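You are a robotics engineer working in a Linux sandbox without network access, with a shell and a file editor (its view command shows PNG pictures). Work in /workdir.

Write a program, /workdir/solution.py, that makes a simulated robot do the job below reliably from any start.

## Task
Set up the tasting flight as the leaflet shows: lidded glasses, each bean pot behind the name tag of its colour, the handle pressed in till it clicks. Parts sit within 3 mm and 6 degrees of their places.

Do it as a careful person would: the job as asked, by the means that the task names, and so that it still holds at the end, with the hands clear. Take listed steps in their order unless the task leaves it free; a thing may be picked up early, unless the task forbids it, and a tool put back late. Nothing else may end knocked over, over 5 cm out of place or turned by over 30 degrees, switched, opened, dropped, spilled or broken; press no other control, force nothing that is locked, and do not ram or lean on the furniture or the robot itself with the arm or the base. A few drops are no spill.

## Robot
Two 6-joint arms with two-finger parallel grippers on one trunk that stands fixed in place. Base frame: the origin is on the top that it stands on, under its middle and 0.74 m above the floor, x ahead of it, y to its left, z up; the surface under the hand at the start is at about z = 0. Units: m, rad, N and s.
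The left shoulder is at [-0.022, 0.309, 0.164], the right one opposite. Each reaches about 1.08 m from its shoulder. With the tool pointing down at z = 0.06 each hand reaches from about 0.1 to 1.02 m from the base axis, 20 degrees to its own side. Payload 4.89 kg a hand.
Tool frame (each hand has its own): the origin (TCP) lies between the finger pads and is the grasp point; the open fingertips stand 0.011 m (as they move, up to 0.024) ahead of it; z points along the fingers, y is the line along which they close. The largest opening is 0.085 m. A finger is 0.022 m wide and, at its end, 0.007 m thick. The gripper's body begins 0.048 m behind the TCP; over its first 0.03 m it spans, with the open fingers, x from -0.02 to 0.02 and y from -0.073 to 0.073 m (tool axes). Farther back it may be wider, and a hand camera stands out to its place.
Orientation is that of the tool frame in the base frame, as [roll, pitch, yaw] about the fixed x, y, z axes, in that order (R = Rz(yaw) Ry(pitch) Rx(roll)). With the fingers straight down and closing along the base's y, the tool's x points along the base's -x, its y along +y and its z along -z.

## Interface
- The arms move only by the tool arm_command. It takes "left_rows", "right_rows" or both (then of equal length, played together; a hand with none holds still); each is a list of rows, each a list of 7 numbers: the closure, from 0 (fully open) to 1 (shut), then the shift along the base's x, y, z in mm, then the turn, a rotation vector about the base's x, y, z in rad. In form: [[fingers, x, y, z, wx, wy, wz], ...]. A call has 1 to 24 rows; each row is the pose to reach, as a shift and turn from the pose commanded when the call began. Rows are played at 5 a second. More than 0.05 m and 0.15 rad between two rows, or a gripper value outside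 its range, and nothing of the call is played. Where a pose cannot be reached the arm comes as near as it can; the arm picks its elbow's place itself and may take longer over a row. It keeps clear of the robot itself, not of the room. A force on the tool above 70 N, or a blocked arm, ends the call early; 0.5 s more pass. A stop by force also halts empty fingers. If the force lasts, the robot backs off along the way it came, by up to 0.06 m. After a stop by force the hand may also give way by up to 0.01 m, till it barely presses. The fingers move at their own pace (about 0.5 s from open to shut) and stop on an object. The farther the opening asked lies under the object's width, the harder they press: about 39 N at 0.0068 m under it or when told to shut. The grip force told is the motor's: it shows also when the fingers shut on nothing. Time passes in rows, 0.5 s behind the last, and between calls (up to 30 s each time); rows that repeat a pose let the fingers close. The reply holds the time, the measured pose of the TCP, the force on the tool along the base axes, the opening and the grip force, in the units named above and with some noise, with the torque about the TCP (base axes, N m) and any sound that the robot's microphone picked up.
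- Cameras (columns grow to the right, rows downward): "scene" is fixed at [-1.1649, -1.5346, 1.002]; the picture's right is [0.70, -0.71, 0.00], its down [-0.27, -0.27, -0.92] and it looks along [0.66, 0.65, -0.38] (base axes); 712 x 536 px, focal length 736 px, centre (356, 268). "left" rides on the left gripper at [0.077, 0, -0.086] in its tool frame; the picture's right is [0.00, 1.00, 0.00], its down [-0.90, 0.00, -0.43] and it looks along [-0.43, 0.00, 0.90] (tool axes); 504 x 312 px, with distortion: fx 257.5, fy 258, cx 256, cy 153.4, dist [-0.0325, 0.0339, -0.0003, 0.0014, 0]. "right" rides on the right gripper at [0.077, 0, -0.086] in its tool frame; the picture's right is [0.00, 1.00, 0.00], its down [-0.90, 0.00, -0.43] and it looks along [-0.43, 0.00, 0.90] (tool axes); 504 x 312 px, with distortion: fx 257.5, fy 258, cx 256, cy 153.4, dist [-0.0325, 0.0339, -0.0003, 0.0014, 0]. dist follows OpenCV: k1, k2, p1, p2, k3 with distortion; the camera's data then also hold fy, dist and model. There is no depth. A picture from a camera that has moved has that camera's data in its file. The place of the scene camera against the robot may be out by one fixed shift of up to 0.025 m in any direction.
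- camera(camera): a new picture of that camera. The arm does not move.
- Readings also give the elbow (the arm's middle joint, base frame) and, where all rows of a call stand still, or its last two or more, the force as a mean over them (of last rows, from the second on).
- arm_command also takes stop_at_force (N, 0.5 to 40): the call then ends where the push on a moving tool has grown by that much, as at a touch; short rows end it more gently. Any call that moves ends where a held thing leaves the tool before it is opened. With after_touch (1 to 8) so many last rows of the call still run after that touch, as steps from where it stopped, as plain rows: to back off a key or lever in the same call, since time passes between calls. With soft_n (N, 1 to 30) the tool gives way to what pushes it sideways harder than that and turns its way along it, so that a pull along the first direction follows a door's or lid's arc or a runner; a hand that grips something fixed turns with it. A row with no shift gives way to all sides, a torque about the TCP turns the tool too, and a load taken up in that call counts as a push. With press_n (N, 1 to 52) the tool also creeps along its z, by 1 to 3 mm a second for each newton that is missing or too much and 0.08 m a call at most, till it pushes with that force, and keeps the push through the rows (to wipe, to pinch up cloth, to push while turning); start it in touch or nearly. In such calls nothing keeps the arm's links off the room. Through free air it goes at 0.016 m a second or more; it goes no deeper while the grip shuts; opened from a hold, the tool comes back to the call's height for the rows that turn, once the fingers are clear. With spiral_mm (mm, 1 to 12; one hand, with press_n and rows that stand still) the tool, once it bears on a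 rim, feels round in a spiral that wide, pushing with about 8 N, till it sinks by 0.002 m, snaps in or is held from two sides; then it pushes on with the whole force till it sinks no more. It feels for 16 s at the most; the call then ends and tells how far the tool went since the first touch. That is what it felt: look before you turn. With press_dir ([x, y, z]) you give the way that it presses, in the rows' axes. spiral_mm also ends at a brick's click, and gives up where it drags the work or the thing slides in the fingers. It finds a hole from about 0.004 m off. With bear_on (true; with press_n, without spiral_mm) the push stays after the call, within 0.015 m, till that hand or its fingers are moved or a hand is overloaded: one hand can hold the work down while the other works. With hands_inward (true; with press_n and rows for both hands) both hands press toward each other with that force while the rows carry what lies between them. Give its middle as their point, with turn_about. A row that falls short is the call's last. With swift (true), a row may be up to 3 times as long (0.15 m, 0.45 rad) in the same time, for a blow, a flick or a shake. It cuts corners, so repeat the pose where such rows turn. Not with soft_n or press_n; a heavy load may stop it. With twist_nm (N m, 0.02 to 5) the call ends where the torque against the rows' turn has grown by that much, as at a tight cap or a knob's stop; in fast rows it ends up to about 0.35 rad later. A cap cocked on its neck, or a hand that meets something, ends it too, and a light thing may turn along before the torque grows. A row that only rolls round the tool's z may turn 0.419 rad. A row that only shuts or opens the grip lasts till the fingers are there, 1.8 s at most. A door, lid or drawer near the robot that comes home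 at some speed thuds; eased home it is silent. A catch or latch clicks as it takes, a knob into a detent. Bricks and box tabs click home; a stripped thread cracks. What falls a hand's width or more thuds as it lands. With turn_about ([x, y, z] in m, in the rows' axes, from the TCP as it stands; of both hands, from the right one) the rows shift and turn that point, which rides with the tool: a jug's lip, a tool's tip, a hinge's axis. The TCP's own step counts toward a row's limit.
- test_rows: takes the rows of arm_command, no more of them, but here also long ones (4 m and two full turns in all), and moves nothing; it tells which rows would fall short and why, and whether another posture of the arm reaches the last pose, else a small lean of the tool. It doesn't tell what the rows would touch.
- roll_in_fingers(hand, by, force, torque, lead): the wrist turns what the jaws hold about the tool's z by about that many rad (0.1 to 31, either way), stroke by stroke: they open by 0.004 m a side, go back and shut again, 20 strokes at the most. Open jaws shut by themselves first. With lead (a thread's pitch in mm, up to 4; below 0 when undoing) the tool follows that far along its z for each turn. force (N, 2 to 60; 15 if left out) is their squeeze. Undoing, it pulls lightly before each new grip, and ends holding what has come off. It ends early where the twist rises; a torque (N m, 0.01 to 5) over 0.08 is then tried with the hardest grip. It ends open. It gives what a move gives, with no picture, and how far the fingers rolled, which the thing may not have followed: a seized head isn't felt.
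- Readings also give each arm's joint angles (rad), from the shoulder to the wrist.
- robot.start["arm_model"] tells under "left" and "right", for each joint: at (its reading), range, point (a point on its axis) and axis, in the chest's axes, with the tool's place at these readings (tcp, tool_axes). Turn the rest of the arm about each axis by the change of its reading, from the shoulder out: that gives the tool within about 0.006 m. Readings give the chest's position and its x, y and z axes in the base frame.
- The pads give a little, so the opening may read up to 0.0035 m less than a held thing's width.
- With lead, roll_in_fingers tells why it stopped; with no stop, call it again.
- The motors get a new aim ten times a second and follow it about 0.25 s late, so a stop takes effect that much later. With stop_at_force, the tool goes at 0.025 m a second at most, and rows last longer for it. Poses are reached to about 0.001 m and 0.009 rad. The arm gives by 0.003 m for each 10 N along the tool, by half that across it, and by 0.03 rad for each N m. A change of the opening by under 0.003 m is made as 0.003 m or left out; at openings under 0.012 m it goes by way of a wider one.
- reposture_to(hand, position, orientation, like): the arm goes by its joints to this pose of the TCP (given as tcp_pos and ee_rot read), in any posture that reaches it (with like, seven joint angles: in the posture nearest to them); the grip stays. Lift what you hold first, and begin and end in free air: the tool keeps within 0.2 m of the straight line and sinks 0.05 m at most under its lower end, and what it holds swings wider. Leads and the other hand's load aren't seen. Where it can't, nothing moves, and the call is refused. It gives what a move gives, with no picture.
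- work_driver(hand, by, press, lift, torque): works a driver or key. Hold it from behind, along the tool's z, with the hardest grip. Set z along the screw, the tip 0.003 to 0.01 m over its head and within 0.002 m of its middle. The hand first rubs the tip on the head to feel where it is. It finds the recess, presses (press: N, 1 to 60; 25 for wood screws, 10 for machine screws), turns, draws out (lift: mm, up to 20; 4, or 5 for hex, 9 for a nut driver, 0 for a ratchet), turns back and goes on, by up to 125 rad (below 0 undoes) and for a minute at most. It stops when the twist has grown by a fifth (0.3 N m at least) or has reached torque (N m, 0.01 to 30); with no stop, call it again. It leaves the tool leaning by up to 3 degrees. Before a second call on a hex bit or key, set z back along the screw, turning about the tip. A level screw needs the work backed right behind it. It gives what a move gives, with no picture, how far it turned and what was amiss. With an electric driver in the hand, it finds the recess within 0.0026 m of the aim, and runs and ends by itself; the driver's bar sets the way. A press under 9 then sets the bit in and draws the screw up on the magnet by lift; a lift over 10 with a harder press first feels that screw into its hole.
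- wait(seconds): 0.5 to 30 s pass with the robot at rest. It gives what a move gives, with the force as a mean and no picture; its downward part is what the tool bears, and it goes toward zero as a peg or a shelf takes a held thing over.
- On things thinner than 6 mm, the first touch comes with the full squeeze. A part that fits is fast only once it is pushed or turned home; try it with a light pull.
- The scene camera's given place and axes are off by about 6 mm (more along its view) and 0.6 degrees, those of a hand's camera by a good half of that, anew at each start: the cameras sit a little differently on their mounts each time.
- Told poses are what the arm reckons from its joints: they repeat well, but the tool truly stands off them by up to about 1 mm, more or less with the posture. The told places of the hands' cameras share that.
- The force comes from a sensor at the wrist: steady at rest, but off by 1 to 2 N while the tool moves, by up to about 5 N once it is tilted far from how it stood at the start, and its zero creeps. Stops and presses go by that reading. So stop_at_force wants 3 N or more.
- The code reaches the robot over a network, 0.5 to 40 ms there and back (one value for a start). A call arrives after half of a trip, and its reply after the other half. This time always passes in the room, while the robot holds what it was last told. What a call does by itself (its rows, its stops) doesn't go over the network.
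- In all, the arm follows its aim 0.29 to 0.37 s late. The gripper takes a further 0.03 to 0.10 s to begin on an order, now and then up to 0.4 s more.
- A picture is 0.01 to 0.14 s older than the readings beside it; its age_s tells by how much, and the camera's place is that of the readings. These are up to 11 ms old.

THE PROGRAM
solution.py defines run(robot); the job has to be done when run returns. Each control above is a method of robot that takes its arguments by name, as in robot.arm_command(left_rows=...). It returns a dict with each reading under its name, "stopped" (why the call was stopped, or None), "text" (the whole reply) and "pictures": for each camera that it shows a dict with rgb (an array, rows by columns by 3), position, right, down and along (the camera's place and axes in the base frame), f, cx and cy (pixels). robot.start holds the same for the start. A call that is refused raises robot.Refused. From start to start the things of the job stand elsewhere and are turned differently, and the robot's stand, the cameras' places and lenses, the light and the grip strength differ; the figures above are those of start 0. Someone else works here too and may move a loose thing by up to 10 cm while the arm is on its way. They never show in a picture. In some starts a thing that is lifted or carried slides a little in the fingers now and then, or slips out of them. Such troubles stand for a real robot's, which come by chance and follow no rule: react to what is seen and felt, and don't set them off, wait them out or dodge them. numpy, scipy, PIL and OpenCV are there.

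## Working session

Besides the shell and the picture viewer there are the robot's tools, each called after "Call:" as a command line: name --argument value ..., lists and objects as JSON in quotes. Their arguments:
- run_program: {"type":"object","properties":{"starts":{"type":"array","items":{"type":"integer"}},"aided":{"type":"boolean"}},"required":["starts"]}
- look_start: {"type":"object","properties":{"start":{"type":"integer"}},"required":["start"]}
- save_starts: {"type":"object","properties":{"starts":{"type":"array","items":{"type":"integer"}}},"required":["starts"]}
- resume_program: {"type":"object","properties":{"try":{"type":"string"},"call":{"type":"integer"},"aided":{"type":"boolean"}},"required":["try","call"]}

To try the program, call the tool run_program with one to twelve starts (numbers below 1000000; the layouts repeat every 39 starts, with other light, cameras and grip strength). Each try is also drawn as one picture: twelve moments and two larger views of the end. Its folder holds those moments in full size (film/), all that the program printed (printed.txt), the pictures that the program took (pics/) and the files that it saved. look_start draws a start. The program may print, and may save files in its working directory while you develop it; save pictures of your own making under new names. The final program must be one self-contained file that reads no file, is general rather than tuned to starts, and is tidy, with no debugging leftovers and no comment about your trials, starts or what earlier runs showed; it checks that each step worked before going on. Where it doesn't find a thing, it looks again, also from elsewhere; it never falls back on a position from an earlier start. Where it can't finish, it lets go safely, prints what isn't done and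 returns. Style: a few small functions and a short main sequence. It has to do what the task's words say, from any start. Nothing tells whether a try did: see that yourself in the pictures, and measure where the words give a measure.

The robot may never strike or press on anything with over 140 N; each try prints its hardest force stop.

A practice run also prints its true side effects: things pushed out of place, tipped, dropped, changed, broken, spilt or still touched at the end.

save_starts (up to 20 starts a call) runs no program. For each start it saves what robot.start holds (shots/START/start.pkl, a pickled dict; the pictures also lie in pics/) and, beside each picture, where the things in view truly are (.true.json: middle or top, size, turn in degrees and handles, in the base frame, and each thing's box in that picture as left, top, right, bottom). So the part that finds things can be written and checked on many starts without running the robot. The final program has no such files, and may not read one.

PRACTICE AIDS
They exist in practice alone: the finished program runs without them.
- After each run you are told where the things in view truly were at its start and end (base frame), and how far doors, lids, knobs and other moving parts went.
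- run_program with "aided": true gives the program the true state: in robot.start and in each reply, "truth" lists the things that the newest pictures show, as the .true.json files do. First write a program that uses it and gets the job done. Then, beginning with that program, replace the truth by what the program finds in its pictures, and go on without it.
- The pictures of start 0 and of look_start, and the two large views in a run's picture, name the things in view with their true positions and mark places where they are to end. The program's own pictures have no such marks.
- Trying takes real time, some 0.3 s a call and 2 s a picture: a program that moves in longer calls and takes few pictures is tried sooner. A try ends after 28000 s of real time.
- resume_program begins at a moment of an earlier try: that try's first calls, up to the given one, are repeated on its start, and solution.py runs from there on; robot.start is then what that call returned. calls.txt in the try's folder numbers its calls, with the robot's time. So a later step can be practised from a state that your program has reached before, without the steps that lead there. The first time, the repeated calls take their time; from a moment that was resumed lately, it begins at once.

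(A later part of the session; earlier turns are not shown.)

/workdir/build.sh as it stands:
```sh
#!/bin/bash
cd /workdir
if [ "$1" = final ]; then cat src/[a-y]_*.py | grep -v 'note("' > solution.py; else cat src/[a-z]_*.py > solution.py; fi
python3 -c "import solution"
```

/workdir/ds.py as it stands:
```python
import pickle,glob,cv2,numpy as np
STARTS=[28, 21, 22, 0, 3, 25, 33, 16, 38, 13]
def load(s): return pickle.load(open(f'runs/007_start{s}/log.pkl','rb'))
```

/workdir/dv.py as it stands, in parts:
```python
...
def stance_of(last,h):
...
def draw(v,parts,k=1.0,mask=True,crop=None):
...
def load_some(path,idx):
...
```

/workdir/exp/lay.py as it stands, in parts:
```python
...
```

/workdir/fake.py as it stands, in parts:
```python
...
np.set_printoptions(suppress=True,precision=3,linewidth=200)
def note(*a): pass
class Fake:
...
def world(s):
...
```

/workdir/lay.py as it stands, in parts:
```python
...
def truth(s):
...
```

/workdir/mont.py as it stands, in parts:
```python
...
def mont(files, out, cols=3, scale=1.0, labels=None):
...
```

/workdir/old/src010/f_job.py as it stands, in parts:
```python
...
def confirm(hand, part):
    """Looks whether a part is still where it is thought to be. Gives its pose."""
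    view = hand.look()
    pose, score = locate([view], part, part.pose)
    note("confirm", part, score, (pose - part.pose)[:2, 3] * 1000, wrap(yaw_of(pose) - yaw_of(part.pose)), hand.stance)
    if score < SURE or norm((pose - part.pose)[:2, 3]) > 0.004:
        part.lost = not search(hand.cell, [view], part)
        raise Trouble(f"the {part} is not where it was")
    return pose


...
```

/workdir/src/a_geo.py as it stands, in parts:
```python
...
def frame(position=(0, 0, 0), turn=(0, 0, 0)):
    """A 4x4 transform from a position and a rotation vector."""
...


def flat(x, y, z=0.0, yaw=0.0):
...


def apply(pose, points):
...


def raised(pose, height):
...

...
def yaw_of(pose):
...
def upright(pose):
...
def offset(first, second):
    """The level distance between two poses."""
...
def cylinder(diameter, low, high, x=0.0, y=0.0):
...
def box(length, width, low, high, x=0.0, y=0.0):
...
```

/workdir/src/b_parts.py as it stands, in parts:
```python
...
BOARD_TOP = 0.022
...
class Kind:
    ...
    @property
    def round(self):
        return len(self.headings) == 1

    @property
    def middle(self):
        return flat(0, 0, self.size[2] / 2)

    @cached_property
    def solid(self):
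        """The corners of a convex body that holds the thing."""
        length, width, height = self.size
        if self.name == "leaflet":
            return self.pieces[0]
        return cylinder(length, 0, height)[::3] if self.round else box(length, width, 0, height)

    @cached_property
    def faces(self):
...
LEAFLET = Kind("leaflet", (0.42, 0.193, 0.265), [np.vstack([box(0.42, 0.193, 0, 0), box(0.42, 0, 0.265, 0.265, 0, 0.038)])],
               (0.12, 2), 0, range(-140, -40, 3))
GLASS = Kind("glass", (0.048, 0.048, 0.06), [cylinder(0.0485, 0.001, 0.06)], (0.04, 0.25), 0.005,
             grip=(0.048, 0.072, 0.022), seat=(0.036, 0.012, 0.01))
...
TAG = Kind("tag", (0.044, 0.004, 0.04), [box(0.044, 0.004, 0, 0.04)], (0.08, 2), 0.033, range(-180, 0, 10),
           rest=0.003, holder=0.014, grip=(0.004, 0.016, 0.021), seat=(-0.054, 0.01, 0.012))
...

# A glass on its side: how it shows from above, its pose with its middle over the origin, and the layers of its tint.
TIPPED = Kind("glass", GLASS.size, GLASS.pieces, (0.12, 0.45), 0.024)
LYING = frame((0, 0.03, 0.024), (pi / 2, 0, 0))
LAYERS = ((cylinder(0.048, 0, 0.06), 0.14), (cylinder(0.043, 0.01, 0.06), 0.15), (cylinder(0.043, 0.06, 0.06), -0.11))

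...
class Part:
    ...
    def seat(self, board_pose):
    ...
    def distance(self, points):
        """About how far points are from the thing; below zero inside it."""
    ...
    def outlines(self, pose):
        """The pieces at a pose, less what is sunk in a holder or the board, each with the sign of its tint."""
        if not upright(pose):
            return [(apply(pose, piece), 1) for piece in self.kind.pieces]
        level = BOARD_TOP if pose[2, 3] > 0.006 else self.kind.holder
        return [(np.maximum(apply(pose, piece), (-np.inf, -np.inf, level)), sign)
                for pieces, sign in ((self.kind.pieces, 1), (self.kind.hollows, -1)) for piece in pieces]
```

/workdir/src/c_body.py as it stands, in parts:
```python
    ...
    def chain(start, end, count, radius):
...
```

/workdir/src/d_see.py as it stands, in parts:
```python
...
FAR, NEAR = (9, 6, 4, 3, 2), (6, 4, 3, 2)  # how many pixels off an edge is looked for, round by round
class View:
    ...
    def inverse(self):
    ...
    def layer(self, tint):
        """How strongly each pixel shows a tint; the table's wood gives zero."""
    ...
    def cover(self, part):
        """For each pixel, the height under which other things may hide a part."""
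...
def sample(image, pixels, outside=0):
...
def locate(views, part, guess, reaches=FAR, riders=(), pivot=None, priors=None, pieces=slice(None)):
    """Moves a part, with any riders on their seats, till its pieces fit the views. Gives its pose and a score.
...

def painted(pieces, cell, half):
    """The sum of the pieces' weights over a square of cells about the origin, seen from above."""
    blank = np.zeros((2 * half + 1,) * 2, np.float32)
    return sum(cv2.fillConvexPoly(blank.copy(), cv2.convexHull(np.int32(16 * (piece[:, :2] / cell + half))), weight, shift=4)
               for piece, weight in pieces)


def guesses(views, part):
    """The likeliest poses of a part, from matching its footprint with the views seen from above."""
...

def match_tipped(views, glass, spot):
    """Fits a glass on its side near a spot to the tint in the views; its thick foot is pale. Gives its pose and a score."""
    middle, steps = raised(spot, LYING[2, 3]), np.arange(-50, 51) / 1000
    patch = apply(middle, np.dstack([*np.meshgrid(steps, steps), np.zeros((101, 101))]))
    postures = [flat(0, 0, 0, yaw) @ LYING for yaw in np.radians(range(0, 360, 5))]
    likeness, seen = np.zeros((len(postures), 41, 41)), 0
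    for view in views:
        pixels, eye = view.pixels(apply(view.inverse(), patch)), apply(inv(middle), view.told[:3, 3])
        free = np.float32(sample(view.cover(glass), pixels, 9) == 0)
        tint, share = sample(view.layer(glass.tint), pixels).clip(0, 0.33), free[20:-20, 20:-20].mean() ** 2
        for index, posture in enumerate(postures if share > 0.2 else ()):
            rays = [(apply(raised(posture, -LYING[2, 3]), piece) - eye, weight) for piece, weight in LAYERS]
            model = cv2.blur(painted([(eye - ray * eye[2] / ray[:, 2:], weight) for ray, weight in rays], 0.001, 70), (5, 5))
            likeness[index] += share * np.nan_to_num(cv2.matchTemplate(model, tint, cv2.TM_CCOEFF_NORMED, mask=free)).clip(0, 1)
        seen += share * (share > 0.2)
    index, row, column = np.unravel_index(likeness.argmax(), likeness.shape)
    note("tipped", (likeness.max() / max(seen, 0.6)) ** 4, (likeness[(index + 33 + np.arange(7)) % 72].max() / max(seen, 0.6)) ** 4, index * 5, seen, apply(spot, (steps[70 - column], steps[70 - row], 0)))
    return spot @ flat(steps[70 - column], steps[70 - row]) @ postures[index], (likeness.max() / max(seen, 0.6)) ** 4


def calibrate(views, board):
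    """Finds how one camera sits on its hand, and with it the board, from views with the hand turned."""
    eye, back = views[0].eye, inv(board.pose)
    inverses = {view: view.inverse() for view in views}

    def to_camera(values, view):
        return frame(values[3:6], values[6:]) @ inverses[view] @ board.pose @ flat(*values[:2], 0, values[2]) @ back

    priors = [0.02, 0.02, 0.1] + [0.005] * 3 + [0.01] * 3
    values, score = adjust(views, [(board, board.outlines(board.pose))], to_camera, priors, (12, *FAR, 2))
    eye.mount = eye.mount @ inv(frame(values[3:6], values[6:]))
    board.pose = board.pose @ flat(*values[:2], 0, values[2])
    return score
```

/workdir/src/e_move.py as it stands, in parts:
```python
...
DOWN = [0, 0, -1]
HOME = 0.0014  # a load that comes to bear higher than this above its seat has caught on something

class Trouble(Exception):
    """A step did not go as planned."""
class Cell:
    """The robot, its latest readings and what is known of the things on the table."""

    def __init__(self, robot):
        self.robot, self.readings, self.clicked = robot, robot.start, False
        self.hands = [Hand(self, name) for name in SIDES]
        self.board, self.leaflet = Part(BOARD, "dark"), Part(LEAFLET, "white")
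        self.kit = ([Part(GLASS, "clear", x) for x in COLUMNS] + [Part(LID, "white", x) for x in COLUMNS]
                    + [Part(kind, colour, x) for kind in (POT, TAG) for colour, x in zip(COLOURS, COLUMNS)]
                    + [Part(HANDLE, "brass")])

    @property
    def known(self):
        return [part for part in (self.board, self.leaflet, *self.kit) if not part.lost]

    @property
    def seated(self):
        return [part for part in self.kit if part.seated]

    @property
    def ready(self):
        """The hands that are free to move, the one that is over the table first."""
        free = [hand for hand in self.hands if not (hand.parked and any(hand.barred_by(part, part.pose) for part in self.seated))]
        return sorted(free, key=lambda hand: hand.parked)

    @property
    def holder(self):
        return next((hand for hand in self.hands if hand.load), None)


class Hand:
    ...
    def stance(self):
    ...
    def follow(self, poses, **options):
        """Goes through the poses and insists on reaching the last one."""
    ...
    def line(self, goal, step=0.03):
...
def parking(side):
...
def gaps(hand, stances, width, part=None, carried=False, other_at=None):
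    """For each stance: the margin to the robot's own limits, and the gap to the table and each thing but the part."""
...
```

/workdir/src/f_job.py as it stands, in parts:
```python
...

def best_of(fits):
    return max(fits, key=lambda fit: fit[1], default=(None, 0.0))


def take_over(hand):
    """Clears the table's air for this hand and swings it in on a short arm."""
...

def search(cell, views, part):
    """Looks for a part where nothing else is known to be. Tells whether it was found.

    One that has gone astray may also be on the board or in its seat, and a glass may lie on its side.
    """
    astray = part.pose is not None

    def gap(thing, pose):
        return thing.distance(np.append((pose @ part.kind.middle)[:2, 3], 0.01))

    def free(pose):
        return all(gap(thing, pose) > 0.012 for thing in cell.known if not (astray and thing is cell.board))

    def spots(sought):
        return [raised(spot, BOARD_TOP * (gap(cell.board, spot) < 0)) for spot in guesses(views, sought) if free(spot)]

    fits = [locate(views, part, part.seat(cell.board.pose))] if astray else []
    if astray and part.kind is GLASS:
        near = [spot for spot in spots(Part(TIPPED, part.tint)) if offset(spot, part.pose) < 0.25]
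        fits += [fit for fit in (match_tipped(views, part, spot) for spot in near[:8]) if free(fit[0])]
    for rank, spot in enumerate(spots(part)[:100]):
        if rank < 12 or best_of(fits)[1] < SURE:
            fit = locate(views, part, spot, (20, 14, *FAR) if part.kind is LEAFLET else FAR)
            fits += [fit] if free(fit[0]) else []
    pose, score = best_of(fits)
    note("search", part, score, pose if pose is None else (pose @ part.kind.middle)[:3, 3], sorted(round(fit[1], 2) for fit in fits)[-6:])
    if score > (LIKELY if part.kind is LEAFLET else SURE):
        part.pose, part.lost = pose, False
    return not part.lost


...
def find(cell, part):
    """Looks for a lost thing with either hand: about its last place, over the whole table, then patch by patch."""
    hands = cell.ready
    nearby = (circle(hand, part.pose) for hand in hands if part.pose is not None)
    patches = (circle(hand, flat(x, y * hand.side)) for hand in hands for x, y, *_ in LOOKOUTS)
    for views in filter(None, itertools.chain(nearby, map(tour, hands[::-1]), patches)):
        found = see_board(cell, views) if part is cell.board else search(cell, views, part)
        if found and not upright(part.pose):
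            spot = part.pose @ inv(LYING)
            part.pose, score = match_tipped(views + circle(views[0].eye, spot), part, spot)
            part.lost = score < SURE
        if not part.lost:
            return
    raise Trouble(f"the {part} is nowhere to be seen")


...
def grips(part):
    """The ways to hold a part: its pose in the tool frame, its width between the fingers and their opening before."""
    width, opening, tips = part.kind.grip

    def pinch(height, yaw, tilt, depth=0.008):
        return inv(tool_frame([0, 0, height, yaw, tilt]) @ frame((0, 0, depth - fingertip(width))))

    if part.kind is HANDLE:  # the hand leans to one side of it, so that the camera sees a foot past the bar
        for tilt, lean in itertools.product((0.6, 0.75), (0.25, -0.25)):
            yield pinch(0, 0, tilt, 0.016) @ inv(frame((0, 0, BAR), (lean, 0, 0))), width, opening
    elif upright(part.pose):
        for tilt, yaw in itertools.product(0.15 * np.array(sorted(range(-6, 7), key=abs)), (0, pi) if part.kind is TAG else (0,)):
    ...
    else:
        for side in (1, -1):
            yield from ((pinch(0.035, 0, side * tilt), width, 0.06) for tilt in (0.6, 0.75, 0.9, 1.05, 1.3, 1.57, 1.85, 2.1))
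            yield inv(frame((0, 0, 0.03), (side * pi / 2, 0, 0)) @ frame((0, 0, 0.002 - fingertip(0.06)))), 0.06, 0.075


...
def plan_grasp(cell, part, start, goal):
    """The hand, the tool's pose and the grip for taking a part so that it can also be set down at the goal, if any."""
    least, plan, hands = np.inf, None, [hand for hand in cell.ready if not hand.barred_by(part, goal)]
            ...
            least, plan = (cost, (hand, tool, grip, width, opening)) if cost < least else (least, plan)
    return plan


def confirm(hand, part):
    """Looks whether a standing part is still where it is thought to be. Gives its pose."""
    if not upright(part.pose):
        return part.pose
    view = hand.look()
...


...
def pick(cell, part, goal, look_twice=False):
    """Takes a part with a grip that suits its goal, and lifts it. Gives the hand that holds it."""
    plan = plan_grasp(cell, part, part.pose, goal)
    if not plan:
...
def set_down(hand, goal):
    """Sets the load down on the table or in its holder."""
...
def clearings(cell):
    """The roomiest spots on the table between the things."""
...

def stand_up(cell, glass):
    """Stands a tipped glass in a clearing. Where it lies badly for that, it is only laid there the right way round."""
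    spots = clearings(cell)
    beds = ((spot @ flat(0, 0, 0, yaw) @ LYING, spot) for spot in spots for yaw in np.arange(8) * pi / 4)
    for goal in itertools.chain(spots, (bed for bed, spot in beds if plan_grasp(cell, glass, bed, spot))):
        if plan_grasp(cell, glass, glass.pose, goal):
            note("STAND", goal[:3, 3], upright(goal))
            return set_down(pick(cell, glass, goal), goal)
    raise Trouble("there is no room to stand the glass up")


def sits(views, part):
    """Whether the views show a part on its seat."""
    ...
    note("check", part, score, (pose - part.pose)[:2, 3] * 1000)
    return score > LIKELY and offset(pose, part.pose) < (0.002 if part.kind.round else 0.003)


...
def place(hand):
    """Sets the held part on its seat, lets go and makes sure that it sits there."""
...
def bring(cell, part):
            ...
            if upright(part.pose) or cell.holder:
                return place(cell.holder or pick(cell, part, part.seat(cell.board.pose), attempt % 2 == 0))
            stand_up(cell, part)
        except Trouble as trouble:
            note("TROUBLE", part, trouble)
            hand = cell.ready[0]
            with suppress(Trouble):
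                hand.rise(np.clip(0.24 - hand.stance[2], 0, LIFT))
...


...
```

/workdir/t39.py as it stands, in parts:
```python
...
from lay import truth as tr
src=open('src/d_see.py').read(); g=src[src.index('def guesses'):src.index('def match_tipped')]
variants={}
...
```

View /workdir/v/a.png

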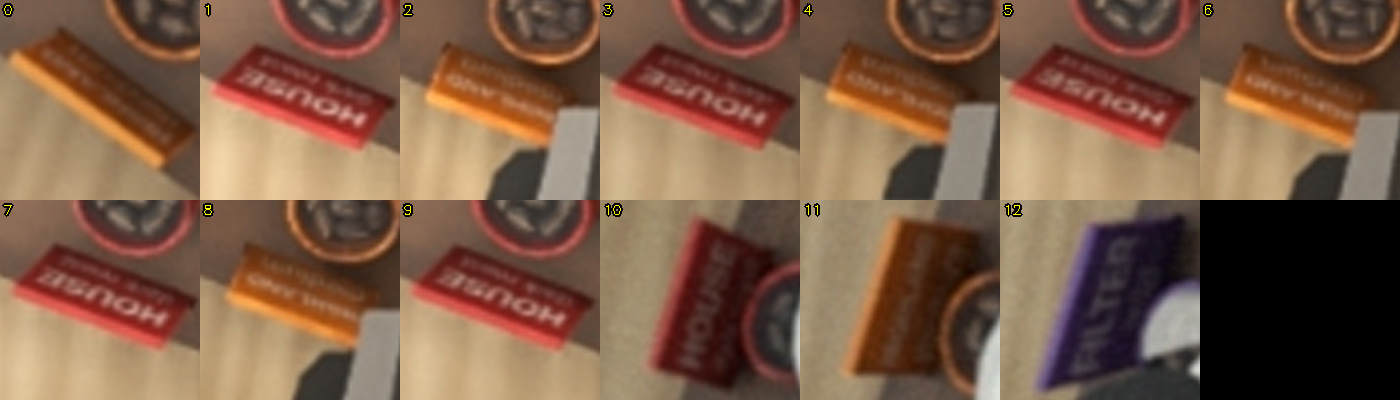

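```bash
cd /workdir && python3 - <<'E'
import re
def sub(f,a,b):
    s=open(f).read(); assert s.count(a)==1,(f,a,s.count(a)); open(f,'w').write(s.replace(a,b))
f='src/b_parts.py'
sub(f,'''    @cached_property
    def solid(self):''','''    @property
    def lying(self):
        """Its pose on its back, with its middle over the origin."""
        return frame((0, -self.size[2] / 2, self.size[1] / 2), (-pi / 2, 0, 0))

    @cached_property
    def solid(self):''')
sub(f,'''# A glass on its side: how it shows from above, its pose with its middle over the origin, and the layers of its tint.
TIPPED = Kind("glass", GLASS.size, GLASS.pieces, (0.12, 0.45), 0.024)
LYING = frame((0, 0.03, 0.024), (pi / 2, 0, 0))
''','''# How a glass and a tag show from above once they have tipped over, and the layers of such a glass's tint.
TIPPED = {GLASS: Kind("glass", GLASS.size, GLASS.pieces, (0.12, 0.45), 0.024),
          TAG: Kind("tag", TAG.size, [cylinder(0.046, 0, 0.004)], TAG.contrast, 0.004)}
''')
f='src/d_see.py'
s=open(f).read().replace('LYING','GLASS.lying').replace('def match_tipped(','def match_glass('); open(f,'w').write(s)
sub(f,'''def calibrate(views, board):''','''def match_tag(views, tag, spot):
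    """Fits a tag that lies or leans near a spot; it is printed at its top and plain at its foot. Gives its pose and a score."""
    bands = np.array([[(x, -0.002, z + rise) for x in np.linspace(-0.016, 0.016, 30) for rise in (-0.003, 0, 0.003)]
                      for z in (0.008, 0.032)])

    def fit(guess, lean):
        return locate(views, tag, guess, (14, *FAR), priors=(0.02, 0.02, 0.03 * lean, lean, lean, 0.5))

    def printed(pose):
        pixels = {view: view.pixels(apply(view.inverse() @ pose, bands)) for view in views}
        return sum(np.subtract(*sample(view.layer(tag.tint), pixels[view]).mean(1)) / norm((view.told - pose)[:3, 3]) ** 4
                   for view in views if sample(view.cover(tag), pixels[view], 9).max() == 0)

    pose, _ = best_of(fit(spot @ flat(0, 0, 0, yaw) @ TAG.lying, lean) for yaw in np.arange(8) * pi / 8 for lean in (0, 0.4))
    pose = max((pose @ TAG.middle @ frame(turn=(0, turn, 0)) @ inv(TAG.middle) for turn in np.arange(4) * pi / 2), key=printed)
    level = fit(flat(*(pose @ TAG.middle)[:2, 3], spot[2, 3], yaw_of(pose)) @ TAG.lying, 0)
    leaning = fit(pose, 0.4)
    note("fallen", level[1], leaning[1], (leaning[0] @ TAG.middle)[:3, 3], leaning[0][2, :3], yaw_of(level[0]))
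    return level if level[1] > leaning[1] - 0.08 else leaning


def match_tipped(views, part, spot):
    return (match_glass if part.kind is GLASS else match_tag)(views, part, spot)


def calibrate(views, board):''')
sub(f,'''def painted(pieces''','''def best_of(fits):
    return max(fits, key=lambda fit: fit[1], default=(None, 0.0))


def painted(pieces''')
f='src/f_job.py'
sub(f,'''def best_of(fits):
    return max(fits, key=lambda fit: fit[1], default=(None, 0.0))


''','')
sub(f,"and a glass may lie on its side.","and a glass or tag may have tipped over.")
sub(f,'''    if astray and part.kind is GLASS:
        near = [spot for spot in spots(Part(TIPPED, part.tint))''','''    if astray and part.kind in TIPPED:
        near = [spot for spot in spots(Part(TIPPED[part.kind], part.tint))''')
sub(f,'''            spot = part.pose @ inv(LYING)
''','''            spot = ground(cell, part.pose @ part.kind.middle)
''')
sub(f,'''        return [raised(spot, BOARD_TOP * (gap(cell.board, spot) < 0)) for spot in guesses(views, sought) if free(spot)]''',
'''        return [raised(spot, ground(cell, spot)[2, 3]) for spot in guesses(views, sought) if free(spot)]''')
sub(f,'''def search(cell, views, part):''','''def ground(cell, pose):
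    """The spot on the table or the board that is under a pose."""
    x, y = pose[:2, 3]
    return flat(x, y, BOARD_TOP * (cell.board.distance(np.array([x, y, 0.01])) < 0))


def search(cell, views, part):''')
sub(f,'''    else:
        for side in (1, -1):''','''    elif part.kind is TAG:  # by two edges, with the fingertips down on the level of its lower face
        for (width, yaw), side, tilt, shift in itertools.product(((0.044, pi / 2), (0.04, pi)), (1, -1),
                                                                 (0.52, 0.67, 0.82, 0.97, 0, -0.3), (-0.005, 0.008)):
            tips = pinch(0.011 * abs(np.sin(tilt)), yaw + pi * (side > 0), side * tilt, 0)
            yield tips @ flat(0, shift) @ TAG.lying, width, width + 0.02
    else:
        for side in (1, -1):''')
sub(f,'''    """Looks whether a standing part is still where it is thought to be. Gives its pose."""
    if not upright(part.pose):''','''    """Looks whether a part is still where it is thought to be. Gives its pose."""
    if part.kind is GLASS and not upright(part.pose):''')
sub(f,'''def stand_up(cell, glass):
    """Stands a tipped glass in a clearing. Where it lies badly for that, it is only laid there the right way round."""
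    spots = clearings(cell)
    beds = ((spot @ flat(0, 0, 0, yaw) @ LYING, spot) for spot in spots for yaw in np.arange(8) * pi / 4)
    for goal in itertools.chain(spots, (bed for bed, spot in beds if plan_grasp(cell, glass, bed, spot))):
        if plan_grasp(cell, glass, glass.pose, goal):
            note("STAND", goal[:3, 3], upright(goal))
            return set_down(pick(cell, glass, goal), goal)
    raise Trouble("there is no room to stand the glass up")''','''def stand_up(cell, part):
    """Stands a tipped glass in a clearing, a tag on its seat. One that lies badly for that is only laid out better."""
    spots = clearings(cell)
    stands = spots if part.kind is GLASS else [part.seat(cell.board.pose)]
    beds = ((spot @ flat(0, 0, 0.0015, yaw) @ part.kind.lying, stand)
            for spot, stand in zip(spots, itertools.cycle(stands)) for yaw in np.arange(8) * pi / 4)
    for goal in itertools.chain(stands, (bed for bed, stand in beds if plan_grasp(cell, part, bed, stand))):
        if plan_grasp(cell, part, part.pose, goal):
            note("STAND", goal[:3, 3], upright(goal))
            hand = pick(cell, part, goal)
            return place(hand) if part.kind is TAG and upright(goal) else set_down(hand, goal)
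    part.lost = True
    raise Trouble(f"there is no room to stand the {part} up")''')
sub(f,'''                return place(cell.holder or pick(cell, part, part.seat(cell.board.pose), attempt % 2 == 0))
            stand_up(cell, part)
''','''                place(cell.holder or pick(cell, part, part.seat(cell.board.pose), attempt % 2 == 0))
            else:
                stand_up(cell, part)
            if part.seated:
                return
''')
sub(f,"offset(pose, part.pose) < (0.002 if part.kind.round else 0.003)","offset(pose, part.pose) < 0.003")
sub('src/e_move.py',"HOME = 0.0014","HOME = 0.0008")
E
./build.sh; cat fake.py; cat > t61.py <<'E'
from dv import *
def note(*a): print(*a)
V=load_some('runs/028_start42',range(105,130))
for a,b in ((0,3),(3,6),(6,10),(11,14),(14,17)):
    c=_E=type('C',(),{})(); P=V[a].P; c.board=P[0]; tag=P[16]; tag.pose=flat(0.35,-0.27,0.1); tag.lost=True; c.known=[p for p in P if not p.lost]
    t=time.time(); search(c,V[a:b],tag); print(time.time()-t, tag.pose[:3].round(4).tolist())
    if a==0: mont([draw(v,[tag],4,False,(np.array([0.353,-0.297,0.002]),150)) for v in V[:6]],'v/a.png',3,1)
E
sed -i 's/^def note(\*a): pass/def note(*a):\n    if VERB: print(*a)\nVERB=[]/' dv.py; sed -i 's/^def note.*/VERB.append(1)/' t61.py; python3 t61.py; grep -i "purple name" runs/028_start42/*.txt | cut -c1-300 | head
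```

```text
"""Kinematic stand-in: checks that plans and routes exist for every layout (no pictures)."""
import glob,pickle,time,sys
for f in sorted(glob.glob('src/[a-y]_*.py')): exec(open(f).read())
from lay import truth
np.set_printoptions(suppress=True,precision=3,linewidth=200)
def note(*a): pass
class Fake:
    Refused=ValueError
    def __init__(s,st): s.start={k:v for k,v in st.items() if k!='pictures'}; s.now=dict(s.start); s.t=0; s.paths=[]
    def arm_command(s,left_rows=None,right_rows=None,**kw):
        h='left' if left_rows else 'right'; rows=np.array(left_rows or right_rows); assert len(rows)<=24
        R=Rotation.from_rotvec(np.vstack([[0,0,0],rows[:,4:]])); 
        assert (R[1:]*R[:-1].inv()).magnitude().max()<.15 and norm(np.diff(np.vstack([[0,0,0],rows[:,1:4]]),axis=0),axis=1).max()<50
        n=dict(s.now); n[h+'_tcp_pos']=np.array(n[h+'_tcp_pos'])+rows[-1,1:4]/1000; n[h+'_ee_rot']=(R[-1]*Rotation.from_euler('xyz',n[h+'_ee_rot'])).as_euler('xyz')
        n[h+'_grip_width']=max(s.held,0.085*(1-rows[-1,0])); n['stopped']=None; n['text']=''; s.now=n; s.t+=len(rows)*.2+.5; return n
    held=0
    def test_rows(s,**k): return dict(text='every row')
def world(s):
    if isinstance(s,str):
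        cell=Cell(Fake(pickle.load(open(f'shots/{int(s.split("start")[1])%39}/start.pkl','rb'))))
        l=next(l for l in pickle.load(open(f'runs/{s}/log.pkl','rb'))['log'] if all(p is not None for p in l['poses']))
        for p,q in zip((cell.board,cell.leaflet,*cell.kit),l['poses']): p.pose,p.lost=q,False
        return cell
    cell=Cell(Fake(pickle.load(open(f'shots/{s}/start.pkl','rb')))); T=truth(s); used=set()
    for p in (cell.board,cell.leaflet,*cell.kit):
        key={'pot':p.tint+' bean','tag':p.tint+' name'}.get(p.kind.name,p.kind.name)
        for i,t in enumerate(T):
            if key in t['name'] and i not in used:
                used.add(i); p.pose=flat(*t["centre"][:2],p.kind.rest,0 if p.kind.round else np.radians(t['yaw'])); p.lost=False; break
    return cell
if __name__=='__main__':
  for s in [int(a) if a.isdigit() else a for a in sys.argv[1:]] if sys.argv[1:] else range(39):
    cell=world(s); t0=time.time(); out=[]
    try:
        for h in cell.hands: h.follow(h.line(raised(h.pose,max(0,.32-h.stance[2]))))
        Hand.look=lambda s:None
        for h in cell.hands[::-1]: assert len(tour(h))==4; assert len(circle(h,cell.board.pose))==3
    except Trouble as e: out.append('SURVEY '+str(e))
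    for part in cell.kit:
        if part.pose is None: out.append('-'); continue
        try:
            hand,tool,grip,w,o=plan_grasp(cell,part,part.pose,part.seat(cell.board.pose)); take_over(hand); hand.opening=o; travel(hand,stance_of(raised(tool,LIFT)))
            cell.robot.held=w; hand.set_fingers(0); hand.load,hand.grip=part,grip
            c,t2=best_stance(hand,part,part.seat(cell.board.pose),grip,w+.012); travel(hand,stance_of(raised(t2,max(.11-part.kind.seat[1],.05))))
            g=[gaps(hand,stance_of(t)[None],x,part)[1].min()*1000 for t,x in((tool,o),(t2,w+.012))]
            out.append(f"{hand.name[0]}{stance_of(tool)[4]:+.2f}".replace('+0.00','').replace('-0.00','')+(f'({g[0]:.0f},{g[1]:.0f})' if min(g)<5 else ''))
        except (Trouble,TypeError) as e: out.append(f'!!{str(e)[:30]}')
        cell.robot.held=0
        for h in cell.hands: h.load=None
        part.seated,part.pose=True,part.seat(cell.board.pose)
    print(s,' '.join(out),round(time.time()-t0,1),round(cell.robot.t))
fallen 0.9411814145361469 0.9535728979220571 [ 0.3527 -0.2981  0.0031] [-0.0505 -0.9983  0.0302] -0.9121053857736199
fallen 0.0 0.0 [ 0.4025 -0.3775  0.002 ] [-0. -1.  0.] -1.5707963267948963
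fallen 0.0 0.0 [ 0.41  -0.475  0.002] [-0. -1.  0.] -1.5707963267948963
fallen 0.0 0.0 [ 0.12  -0.25   0.002] [-0. -1. -0.] -3.141592653589793
fallen 0.0 0.0 [ 0.435 -0.375  0.002] [-0. -1. -0.] -3.141592653589793
fallen 0.0 0.0 [ 0.315  -0.1075  0.002 ] [ 0. -1.  0.] 0.0
search purple tag 0.9411814145361469 [ 0.3527 -0.2981  0.002 ] [np.float64(0.0), np.float64(0.13), np.float64(0.2), np.float64(0.21), np.float64(0.32), np.float64(0.94)]
2.121413469314575 [[0.6121, 0.0, 0.7908, 0.3368], [-0.7908, 0.0, 0.6121, -0.3103], [0.0, -1.0, 0.0, 0.002]]
fallen 0.9239208712769209 0.9566039447509038 [ 0.3526 -0.2978  0.0035] [-0.0481 -0.9988  0.0008] -0.9161857062452622
fallen 0.0 0.0 [ 0.4025 -0.38    0.002 ] [ 0. -1.  0.] 0.0
fallen 0.2543828438700908 0.1254340407508203 [ 0.1354 -0.1941  0.0233] [-0.009  -0.9985 -0.0533] 1.2820484901775453
fallen 0.0 0.0 [ 0.12  -0.25   0.002] [ 0. -1.  0.] 0.0
search purple tag 0.9239208712769209 [ 0.3529 -0.2983  0.002 ] [np.float64(0.0), np.float64(0.0), np.float64(0.0), np.float64(0.25), np.float64(0.31), np.float64(0.92)]
1.6221797466278076 [[0.6089, 0.0, 0.7933, 0.337], [-0.7933, 0.0, 0.6089, -0.3104], [0.0, -1.0, 0.0, 0.002]]
fallen 0.7682912856102806 0.7563597733356809 [ 0.353  -0.299   0.0029] [-0.0697 -0.9939  0.086 ] -0.9400251079669799
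fallen 0.0 0.0 [ 0.2375 -0.2225  0.024 ] [ 0. -1.  0.] 0.0
search purple tag 0.7682912856102806 [ 0.353  -0.2993  0.002 ] [np.float64(0.0), np.float64(0.0), np.float64(0.4), np.float64(0.55), np.float64(0.56), np.float64(0.77)]
1.1532008647918701 [[0.5898, 0.0, 0.8076, 0.3369], [-0.8076, 0.0, 0.5898, -0.3111], [0.0, -1.0, 0.0, 0.002]]
fallen 0.9468101306384777 0.9595833647569768 [ 0.3526 -0.298   0.0027] [-0.009  -0.9997  0.0234] -0.918913309960923
fallen 0.0 0.0 [ 0.335  -0.1175  0.002 ] [ 0. -1.  0.] 0.0
fallen 0.0 0.0 [ 0.1225 -0.25    0.002 ] [ 0. -1. -0.] 1.5707963267948968
fallen 0.0 0.0 [ 0.435 -0.375  0.002] [-0. -1. -0.] -3.141592653589793
fallen 0.0 0.0 [ 0.41  -0.475  0.002] [ 0. -1.  0.] 0.0
fallen 0.0 0.0 [ 0.4025 -0.3775  0.002 ] [-0. -1.  0.] -1.5707963267948963
search purple tag 0.9468101306384777 [ 0.3526 -0.298   0.002 ] [np.float64(0.15), np.float64(0.18), np.float64(0.25), np.float64(0.31), np.float64(0.36), np.float64(0.95)]
2.06559157371521 [[0.6067, 0.0, 0.7949, 0.3367], [-0.7949, 0.0, 0.6067, -0.3101], [0.0, -1.0, 0.0, 0.002]]
fallen 0.9090050319242482 0.9420731703420304 [ 0.3526 -0.2977  0.0034] [-0.0501 -0.9978  0.0436] -0.9245089140989478
fallen 0.0 0.0 [ 0.4025 -0.38    0.002 ] [ 0. -1.  0.] 0.0
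fallen 0.0 0.0 [ 0.48  -0.475  0.002] [ 0. -1.  0.] 0.0
search purple tag 0.9090050319242482 [ 0.3529 -0.298   0.002 ] [np.float64(0.0), np.float64(0.0), np.float64(0.0), np.float64(0.0), np.float64(0.48), np.float64(0.91)]
1.2824468612670898 [[0.6022, 0.0, 0.7983, 0.3369], [-0.7983, 0.0, 0.6022, -0.3101], [0.0, -1.0, 0.0, 0.002]]
```

View /workdir/v/a.png

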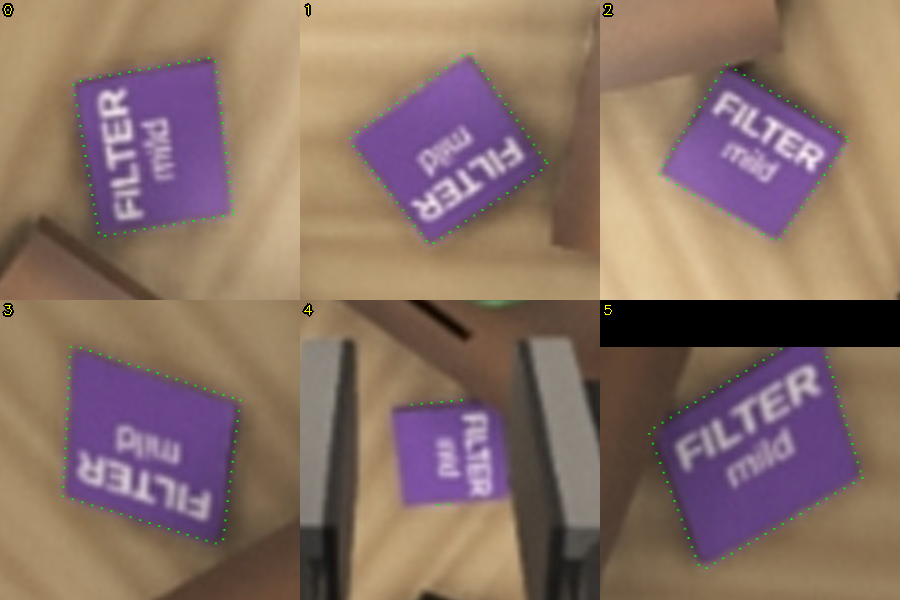

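```bash
cd /workdir && cat > t62.py <<'E'
from fake import *
rng=np.random.default_rng(0)
def trial(cell,part,pose):
    part.pose=pose; t=time.time()
    seat=part.seat(cell.board.pose)
    p=plan_grasp(cell,part,pose,seat)
    if p: return f"direct {p[0].name[0]} {stance_of(p[1])[4]:+.2f}"
    for spot in clearings(cell):
        for yaw in np.arange(8)*pi/4:
            bed=spot@flat(0,0,0.0015,yaw)@TAG.lying
            if plan_grasp(cell,part,bed,seat):
                p=plan_grasp(cell,part,pose,bed)
                if p: return f"bed {p[0].name[0]} {stance_of(p[1])[4]:+.2f} {p[3]} {time.time()-t:.0f}s"
    return f"NONE {time.time()-t:.0f}s"
for s in ['028_start42']+list(range(0,39,3)):
    cell=world(s)
    if any(p.pose is None for p in cell.kit[:16]): continue
    for h in cell.hands: h.follow(h.line(raised(h.pose,max(0,.32-h.stance[2]))))
    k=14 if isinstance(s,str) else 12+rng.integers(4)
    for p in cell.kit[:k]: p.seated,p.pose=True,p.seat(cell.board.pose)
    part=cell.kit[k]; a,b=part.pose[:2,3].copy(),part.seat(cell.board.pose)[:2,3]; out=[]
    if isinstance(s,str): out.append(trial(cell,part,flat(.3527,-.298,0,-.915)@TAG.lying))
    while len(out)<4:
        xy=a+(b-a)*rng.random()+rng.normal(0,.03,2); pose=flat(*xy,0,rng.random()*7)@TAG.lying
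        if min(t.distance(apply(pose,TAG.solid)).min() for t in cell.known if t is not part)>0: out.append(trial(cell,part,pose))
    print(s,out,flush=True)
E
timeout 550 python3 t62.py
```

```text
028_start42 ['NONE 10s', 'NONE 10s', 'NONE 9s', 'NONE 10s']
```

```bash
cd /workdir && cat > t63.py <<'E'
from fake import *
cell=world('028_start42')
for h in cell.hands: h.follow(h.line(raised(h.pose,max(0,.32-h.stance[2]))))
for p in cell.kit[:14]: p.seated,p.pose=True,p.seat(cell.board.pose)
part=cell.kit[14]; part.pose=flat(.3527,-.298,0,-.915)@TAG.lying; seat=part.seat(cell.board.pose); print(seat[:3,3],yaw_of(seat))
names=['table']+[str(t) for t in cell.known if t is not part]
for i,(g,w,o) in enumerate(grips(part)):
    if i%2 and i%12<8 or i>24 and i%12<8: continue
    out=[]
    for pose,x,hand in ((part.pose,o,cell.hands[1]),(seat,w+.012,cell.hands[1]),(seat,w+.012,cell.hands[0]),(seat@flat(0,0,0,pi),w+.012,cell.hands[1])):
        st=stance_of(pose@inv(g)); m,r=gaps(hand,st[None],x,part,other_at=parking(-hand.side)); out.append(f"{st[4]:+.2f} m{m[0]*1000:4.0f} r{r.min()*1000:4.0f} {names[r.argmin()]:10s}")
    print(i,w,*out)
E
python3 t63.py
```

```text
[ 0.232 -0.23   0.01 ] -0.1416157500952153
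0 0.044 +0.52 m 188 r -21 handle     -1.05 m -96 r   1 table      -1.05 m-102 r   1 table      -1.05 m  41 r -41 lid       
2 0.044 +0.67 m 199 r -38 handle     -0.90 m-109 r   7 board      -0.90 m -81 r   7 board      -0.90 m  44 r -26 lid       
4 0.044 +0.82 m 199 r -53 handle     -0.75 m-102 r   8 board      -0.75 m -45 r   8 board      -0.75 m  48 r -14 lid       
6 0.044 +0.97 m 198 r -47 handle     -0.60 m -76 r  10 board      -0.60 m -12 r  10 board      -0.60 m  52 r  -5 lid       
8 0.044 +0.00 m  55 r  -4 board      -1.57 m -85 r -70 table      -1.57 m-120 r -70 table      -1.57 m  38 r -70 table     
9 0.044 +0.00 m  43 r   2 board      -1.57 m -79 r -83 table      -1.57 m-120 r -83 table      -1.57 m  38 r -83 table     
10 0.044 -0.30 m -30 r  -2 board      -1.87 m -31 r-102 table      -1.87 m-150 r-102 table      -1.87 m  39 r-102 table     
11 0.044 -0.30 m -42 r   4 table      -1.87 m -31 r-115 table      -1.87 m-152 r-115 table      -1.87 m  39 r-115 table     
12 0.044 -0.52 m  29 r -27 handle     +1.05 m -96 r   6 board      +1.05 m-102 r   6 board      +1.05 m 130 r -41 lid       
14 0.044 -0.67 m  26 r -38 handle     +0.90 m-109 r   7 board      +0.90 m -81 r   7 board      +0.90 m 135 r -26 lid       
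16 0.044 -0.82 m  23 r -53 handle     +0.75 m-102 r   8 board      +0.75 m -45 r   8 board      +0.75 m 141 r -14 lid       
18 0.044 -0.97 m  21 r -47 handle     +0.60 m -76 r  10 board      +0.60 m -12 r  10 board      +0.60 m 139 r  -5 lid       
20 0.044 +0.00 m  49 r  -4 board      +1.57 m -85 r -10 table      +1.57 m-120 r -10 table      +1.57 m 133 r -39 glass     
21 0.044 +0.00 m  43 r   2 board      +1.57 m -79 r -23 table      +1.57 m-120 r -23 table      +1.57 m 132 r -45 board     
22 0.044 +0.30 m -30 r  -2 board      +1.87 m -31 r -99 table      +1.87 m-150 r -99 table      +1.87 m 131 r -99 table     
23 0.044 +0.30 m -42 r   4 table      +1.87 m -31 r-112 table      +1.87 m-152 r-112 table      +1.87 m 130 r-112 table     
24 0.04 +0.52 m  33 r  -4 board      -0.31 m -13 r -10 board      -0.31 m  -4 r -10 board      -0.31 m  45 r -12 lid       
32 0.04 +0.00 m  56 r   1 board      -0.83 m  30 r  -8 board      -0.83 m  -7 r  -8 board      -0.83 m  47 r -35 lid       
33 0.04 +0.00 m  43 r   2 board      -0.83 m  24 r -15 board      -0.83 m  -7 r -15 board      -0.83 m  39 r -45 lid       
34 0.04 -0.30 m  51 r   3 board      -1.13 m  27 r -21 table      -1.13 m -66 r -21 table      -1.13 m -27 r -57 lid       
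35 0.04 -0.30 m  48 r   4 table      -1.13 m  27 r -34 table      -1.13 m -65 r -34 table      -1.13 m -37 r -53 glass     
44 0.04 +0.00 m  56 r   1 board      +0.50 m  31 r -10 board      +0.50 m  79 r -10 board      +0.50 m  16 r -20 lid       
45 0.04 +0.00 m  43 r   2 board      +0.50 m  31 r -16 board      +0.50 m  78 r -16 board      +0.50 m  11 r -33 lid       
46 0.04 +0.30 m  92 r   3 board      +0.80 m  49 r  -8 board      +0.80 m  26 r  -8 board      +0.80 m  37 r -33 lid       
47 0.04 +0.30 m  81 r   4 table      +0.80 m  49 r -15 board      +0.80 m  27 r -15 board      +0.80 m  34 r -38 lid       
```

```bash
cd /workdir && cat > ed.py <<'E'
def sub(f,a,b):
    f='src/'+{'a':'a_geo','b':'b_parts','c':'c_body','d':'d_see','e':'e_move','f':'f_job','z':'z_dev'}[f]+'.py'
    s=open(f).read(); assert s.count(a)==1,(f,a,s.count(a)); open(f,'w').write(s.replace(a,b))
def between(f,a,b,new):
    f='src/'+{'a':'a_geo','b':'b_parts','c':'c_body','d':'d_see','e':'e_move','f':'f_job','z':'z_dev'}[f]+'.py'
    s=open(f).read(); assert s.count(a)==1,(f,a); i=s.index(a); j=s.index(b,i); open(f,'w').write(s[:i]+new+s[j:])
E
python3 - <<'E'
from ed import *
between('f','def stand_up(','def sits(','''def stand_up(cell, part):
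    """Stands a tipped part in a clearing. Where it lies badly for that, it is only laid there the right way round."""
    stands = [spot @ flat(0, 0, 0, yaw) for spot in clearings(cell) for yaw in np.arange(8) * pi / 4]
    direct = [(part.pose, stand) for stand in stands[::8 if part.kind.round else 1]]
    roundabout = [(part.pose, raised(stand, 0.0015) @ part.kind.lying, stand) for stand in stands]
    for ways in (direct, roundabout):
        costs = [sum(plan_grasp(cell, part, *move)[0] for move in zip(way, way[1:])) for way in ways]
        if min(costs) < np.inf:
            goal = ways[np.argmin(costs)][1]
            note("STAND", goal[:3, 3], upright(goal), min(costs))
            return set_down(pick(cell, part, goal), goal)
    part.lost = True
    raise Trouble(f"there is no room to stand the {part} up")


''')
sub('f','''                place(cell.holder or pick(cell, part, part.seat(cell.board.pose), attempt % 2 == 0))
            else:
                stand_up(cell, part)
            if part.seated:
                return
''','''                return place(cell.holder or pick(cell, part, part.seat(cell.board.pose), attempt % 2 == 0))
            stand_up(cell, part)
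''')
sub('f','''"""The hand, the tool's pose and the grip for taking a part so that it can also be set down at the goal, if any."""''',
'''"""The cost and the plan (hand, tool's pose, grip) of taking a part so that it can also be set down at the goal."""''')
sub('f','''    return plan


def confirm''','''    return least, plan


def confirm''')
sub('f','''    plan = plan_grasp(cell, part, part.pose, goal)''','''    _, plan = plan_grasp(cell, part, part.pose, goal)''')
sub('b','''level = BOARD_TOP if pose[2, 3] > 0.006 else self.kind.holder''','''level = BOARD_TOP if pose[2, 3] > 0.006 else self.kind.holder * (pose[2, 3] > 0.001)''')
sub('f','''            fit = locate(views, part, spot, (20, 14, *FAR) if part.kind is LEAFLET else FAR)
''','''            fit = best_of(locate(views, part, raised(spot, -drop), (20, 14, *FAR) if part.kind is LEAFLET else FAR)
                          for drop in {0, astray * part.kind.rest})
''')
sub('f',"may also be on the board or in its seat, and a glass or tag may have tipped over.","may also be out of its holder, on the board, in its seat or tipped over.")
E
sed -i 's/hand,tool,grip,w,o=plan_grasp(cell,part,part.pose,part.seat(cell.board.pose))/hand,tool,grip,w,o=plan_grasp(cell,part,part.pose,part.seat(cell.board.pose))[1]/' fake.py
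cat > t62.py <<'E'
import fake
from fake import *
rng=np.random.default_rng(0)
def trial(cell,part,pose):
    part.pose=pose; part.lost=False; t=time.time(); out=[]
    def pk(cell,part,goal):
        c,p=plan_grasp(cell,part,part.pose,goal); out.append(f"{'up' if upright(goal) else 'bed'} {c:.1f} {p[0].name[0]}{stance_of(p[1])[4]:+.2f}")
    fake.pick=pk; fake.set_down=lambda *a:0
    try: stand_up(cell,part)
    except Trouble: out.append('NONE')
    return f"{out[0]} {time.time()-t:.0f}s"
for s in ['028_start42','028_start43','028_start44','028_start45','028_start46','028_start47','028_start39','028_start40']:
    cell=world(s)
    for h in cell.hands: h.follow(h.line(raised(h.pose,max(0,.32-h.stance[2]))))
    k=14 if '42' in s else 12+rng.integers(4)
    for p in cell.kit[:k]: p.seated,p.pose=True,p.seat(cell.board.pose)
    part=cell.kit[k]; a,b=part.pose[:2,3].copy(),part.seat(cell.board.pose)[:2,3]; out=[]
    if '42' in s: out.append(trial(cell,part,flat(.3527,-.298,0,-.915)@TAG.lying))
    while len(out)<4:
        xy=a+(b-a)*rng.random()+rng.normal(0,.03,2); pose=flat(*xy,0,rng.random()*7)@TAG.lying
        if min(t.distance(apply(pose,TAG.solid)).min() for t in cell.known if t is not part)>0: out.append(trial(cell,part,pose))
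    print(s,out,flush=True)
E
./build.sh; timeout 570 python3 t62.py
```

```text
028_start42 ['bed 2.2 r+0.00 29s', 'up 3.4 r+0.67 10s', 'bed 1.8 l+0.00 29s', 'bed 2.0 r+0.00 28s']
028_start43 ['bed 1.6 r+0.00 30s', 'up 3.6 r-0.52 10s', 'up 2.5 r+0.97 12s', 'up 4.4 l-0.52 10s']
028_start44 ['up 2.5 r-0.67 12s', 'bed 1.3 r+0.00 32s', 'bed 1.5 r+0.00 33s', 'up 2.9 l-0.52 11s']
028_start45 ['up 2.7 l-0.52 10s', 'bed 1.8 l+0.00 30s', 'bed 1.8 r+0.00 30s', 'up 2.6 r-0.52 10s']
028_start46 ['bed 1.7 r+0.00 31s', 'up 2.2 r+0.82 11s', 'bed 1.5 r+0.00 30s', 'up 2.4 r+0.82 9s']
028_start47 ['bed 1.5 r+0.00 29s', 'up 3.3 r+0.67 10s', 'bed 1.4 l+0.00 27s', 'up 4.2 l-0.52 8s']
028_start39 ['bed 1.4 r+0.00 27s', 'up 2.8 l-0.52 9s', 'bed 1.5 r+0.00 26s', 'bed 1.7 r+0.00 25s']
```

```bash
cd /workdir && cat > t60.py <<'E'
from dv import *
print(sorted({t['name'] for s in range(10) for t in truth(s)}))
V=load_some('runs/028_start42',[20,105,106,107,110])
H=Kind("holder",(0.056,0.024,0.014),[box(0.056,0.024,0,0.014)],(0,1),0,(0,1))
hs=[Part(H,'dark',0,raised(p.pose,-0.003)) for p in V[0].P[14:18]]
mont([draw(v,hs,3,False,(np.array([0.41,-0.38,0.002]),330)) for v in V[1:]],'v/a.png',2,1)
E
python3 t60.py
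```

```text
['aroma lid', 'flight board', 'green bean pot', 'green name tag', 'orange bean pot', 'orange name tag', 'purple bean pot', 'purple name tag', 'red bean pot', 'red name tag', 'tasting glass']
```

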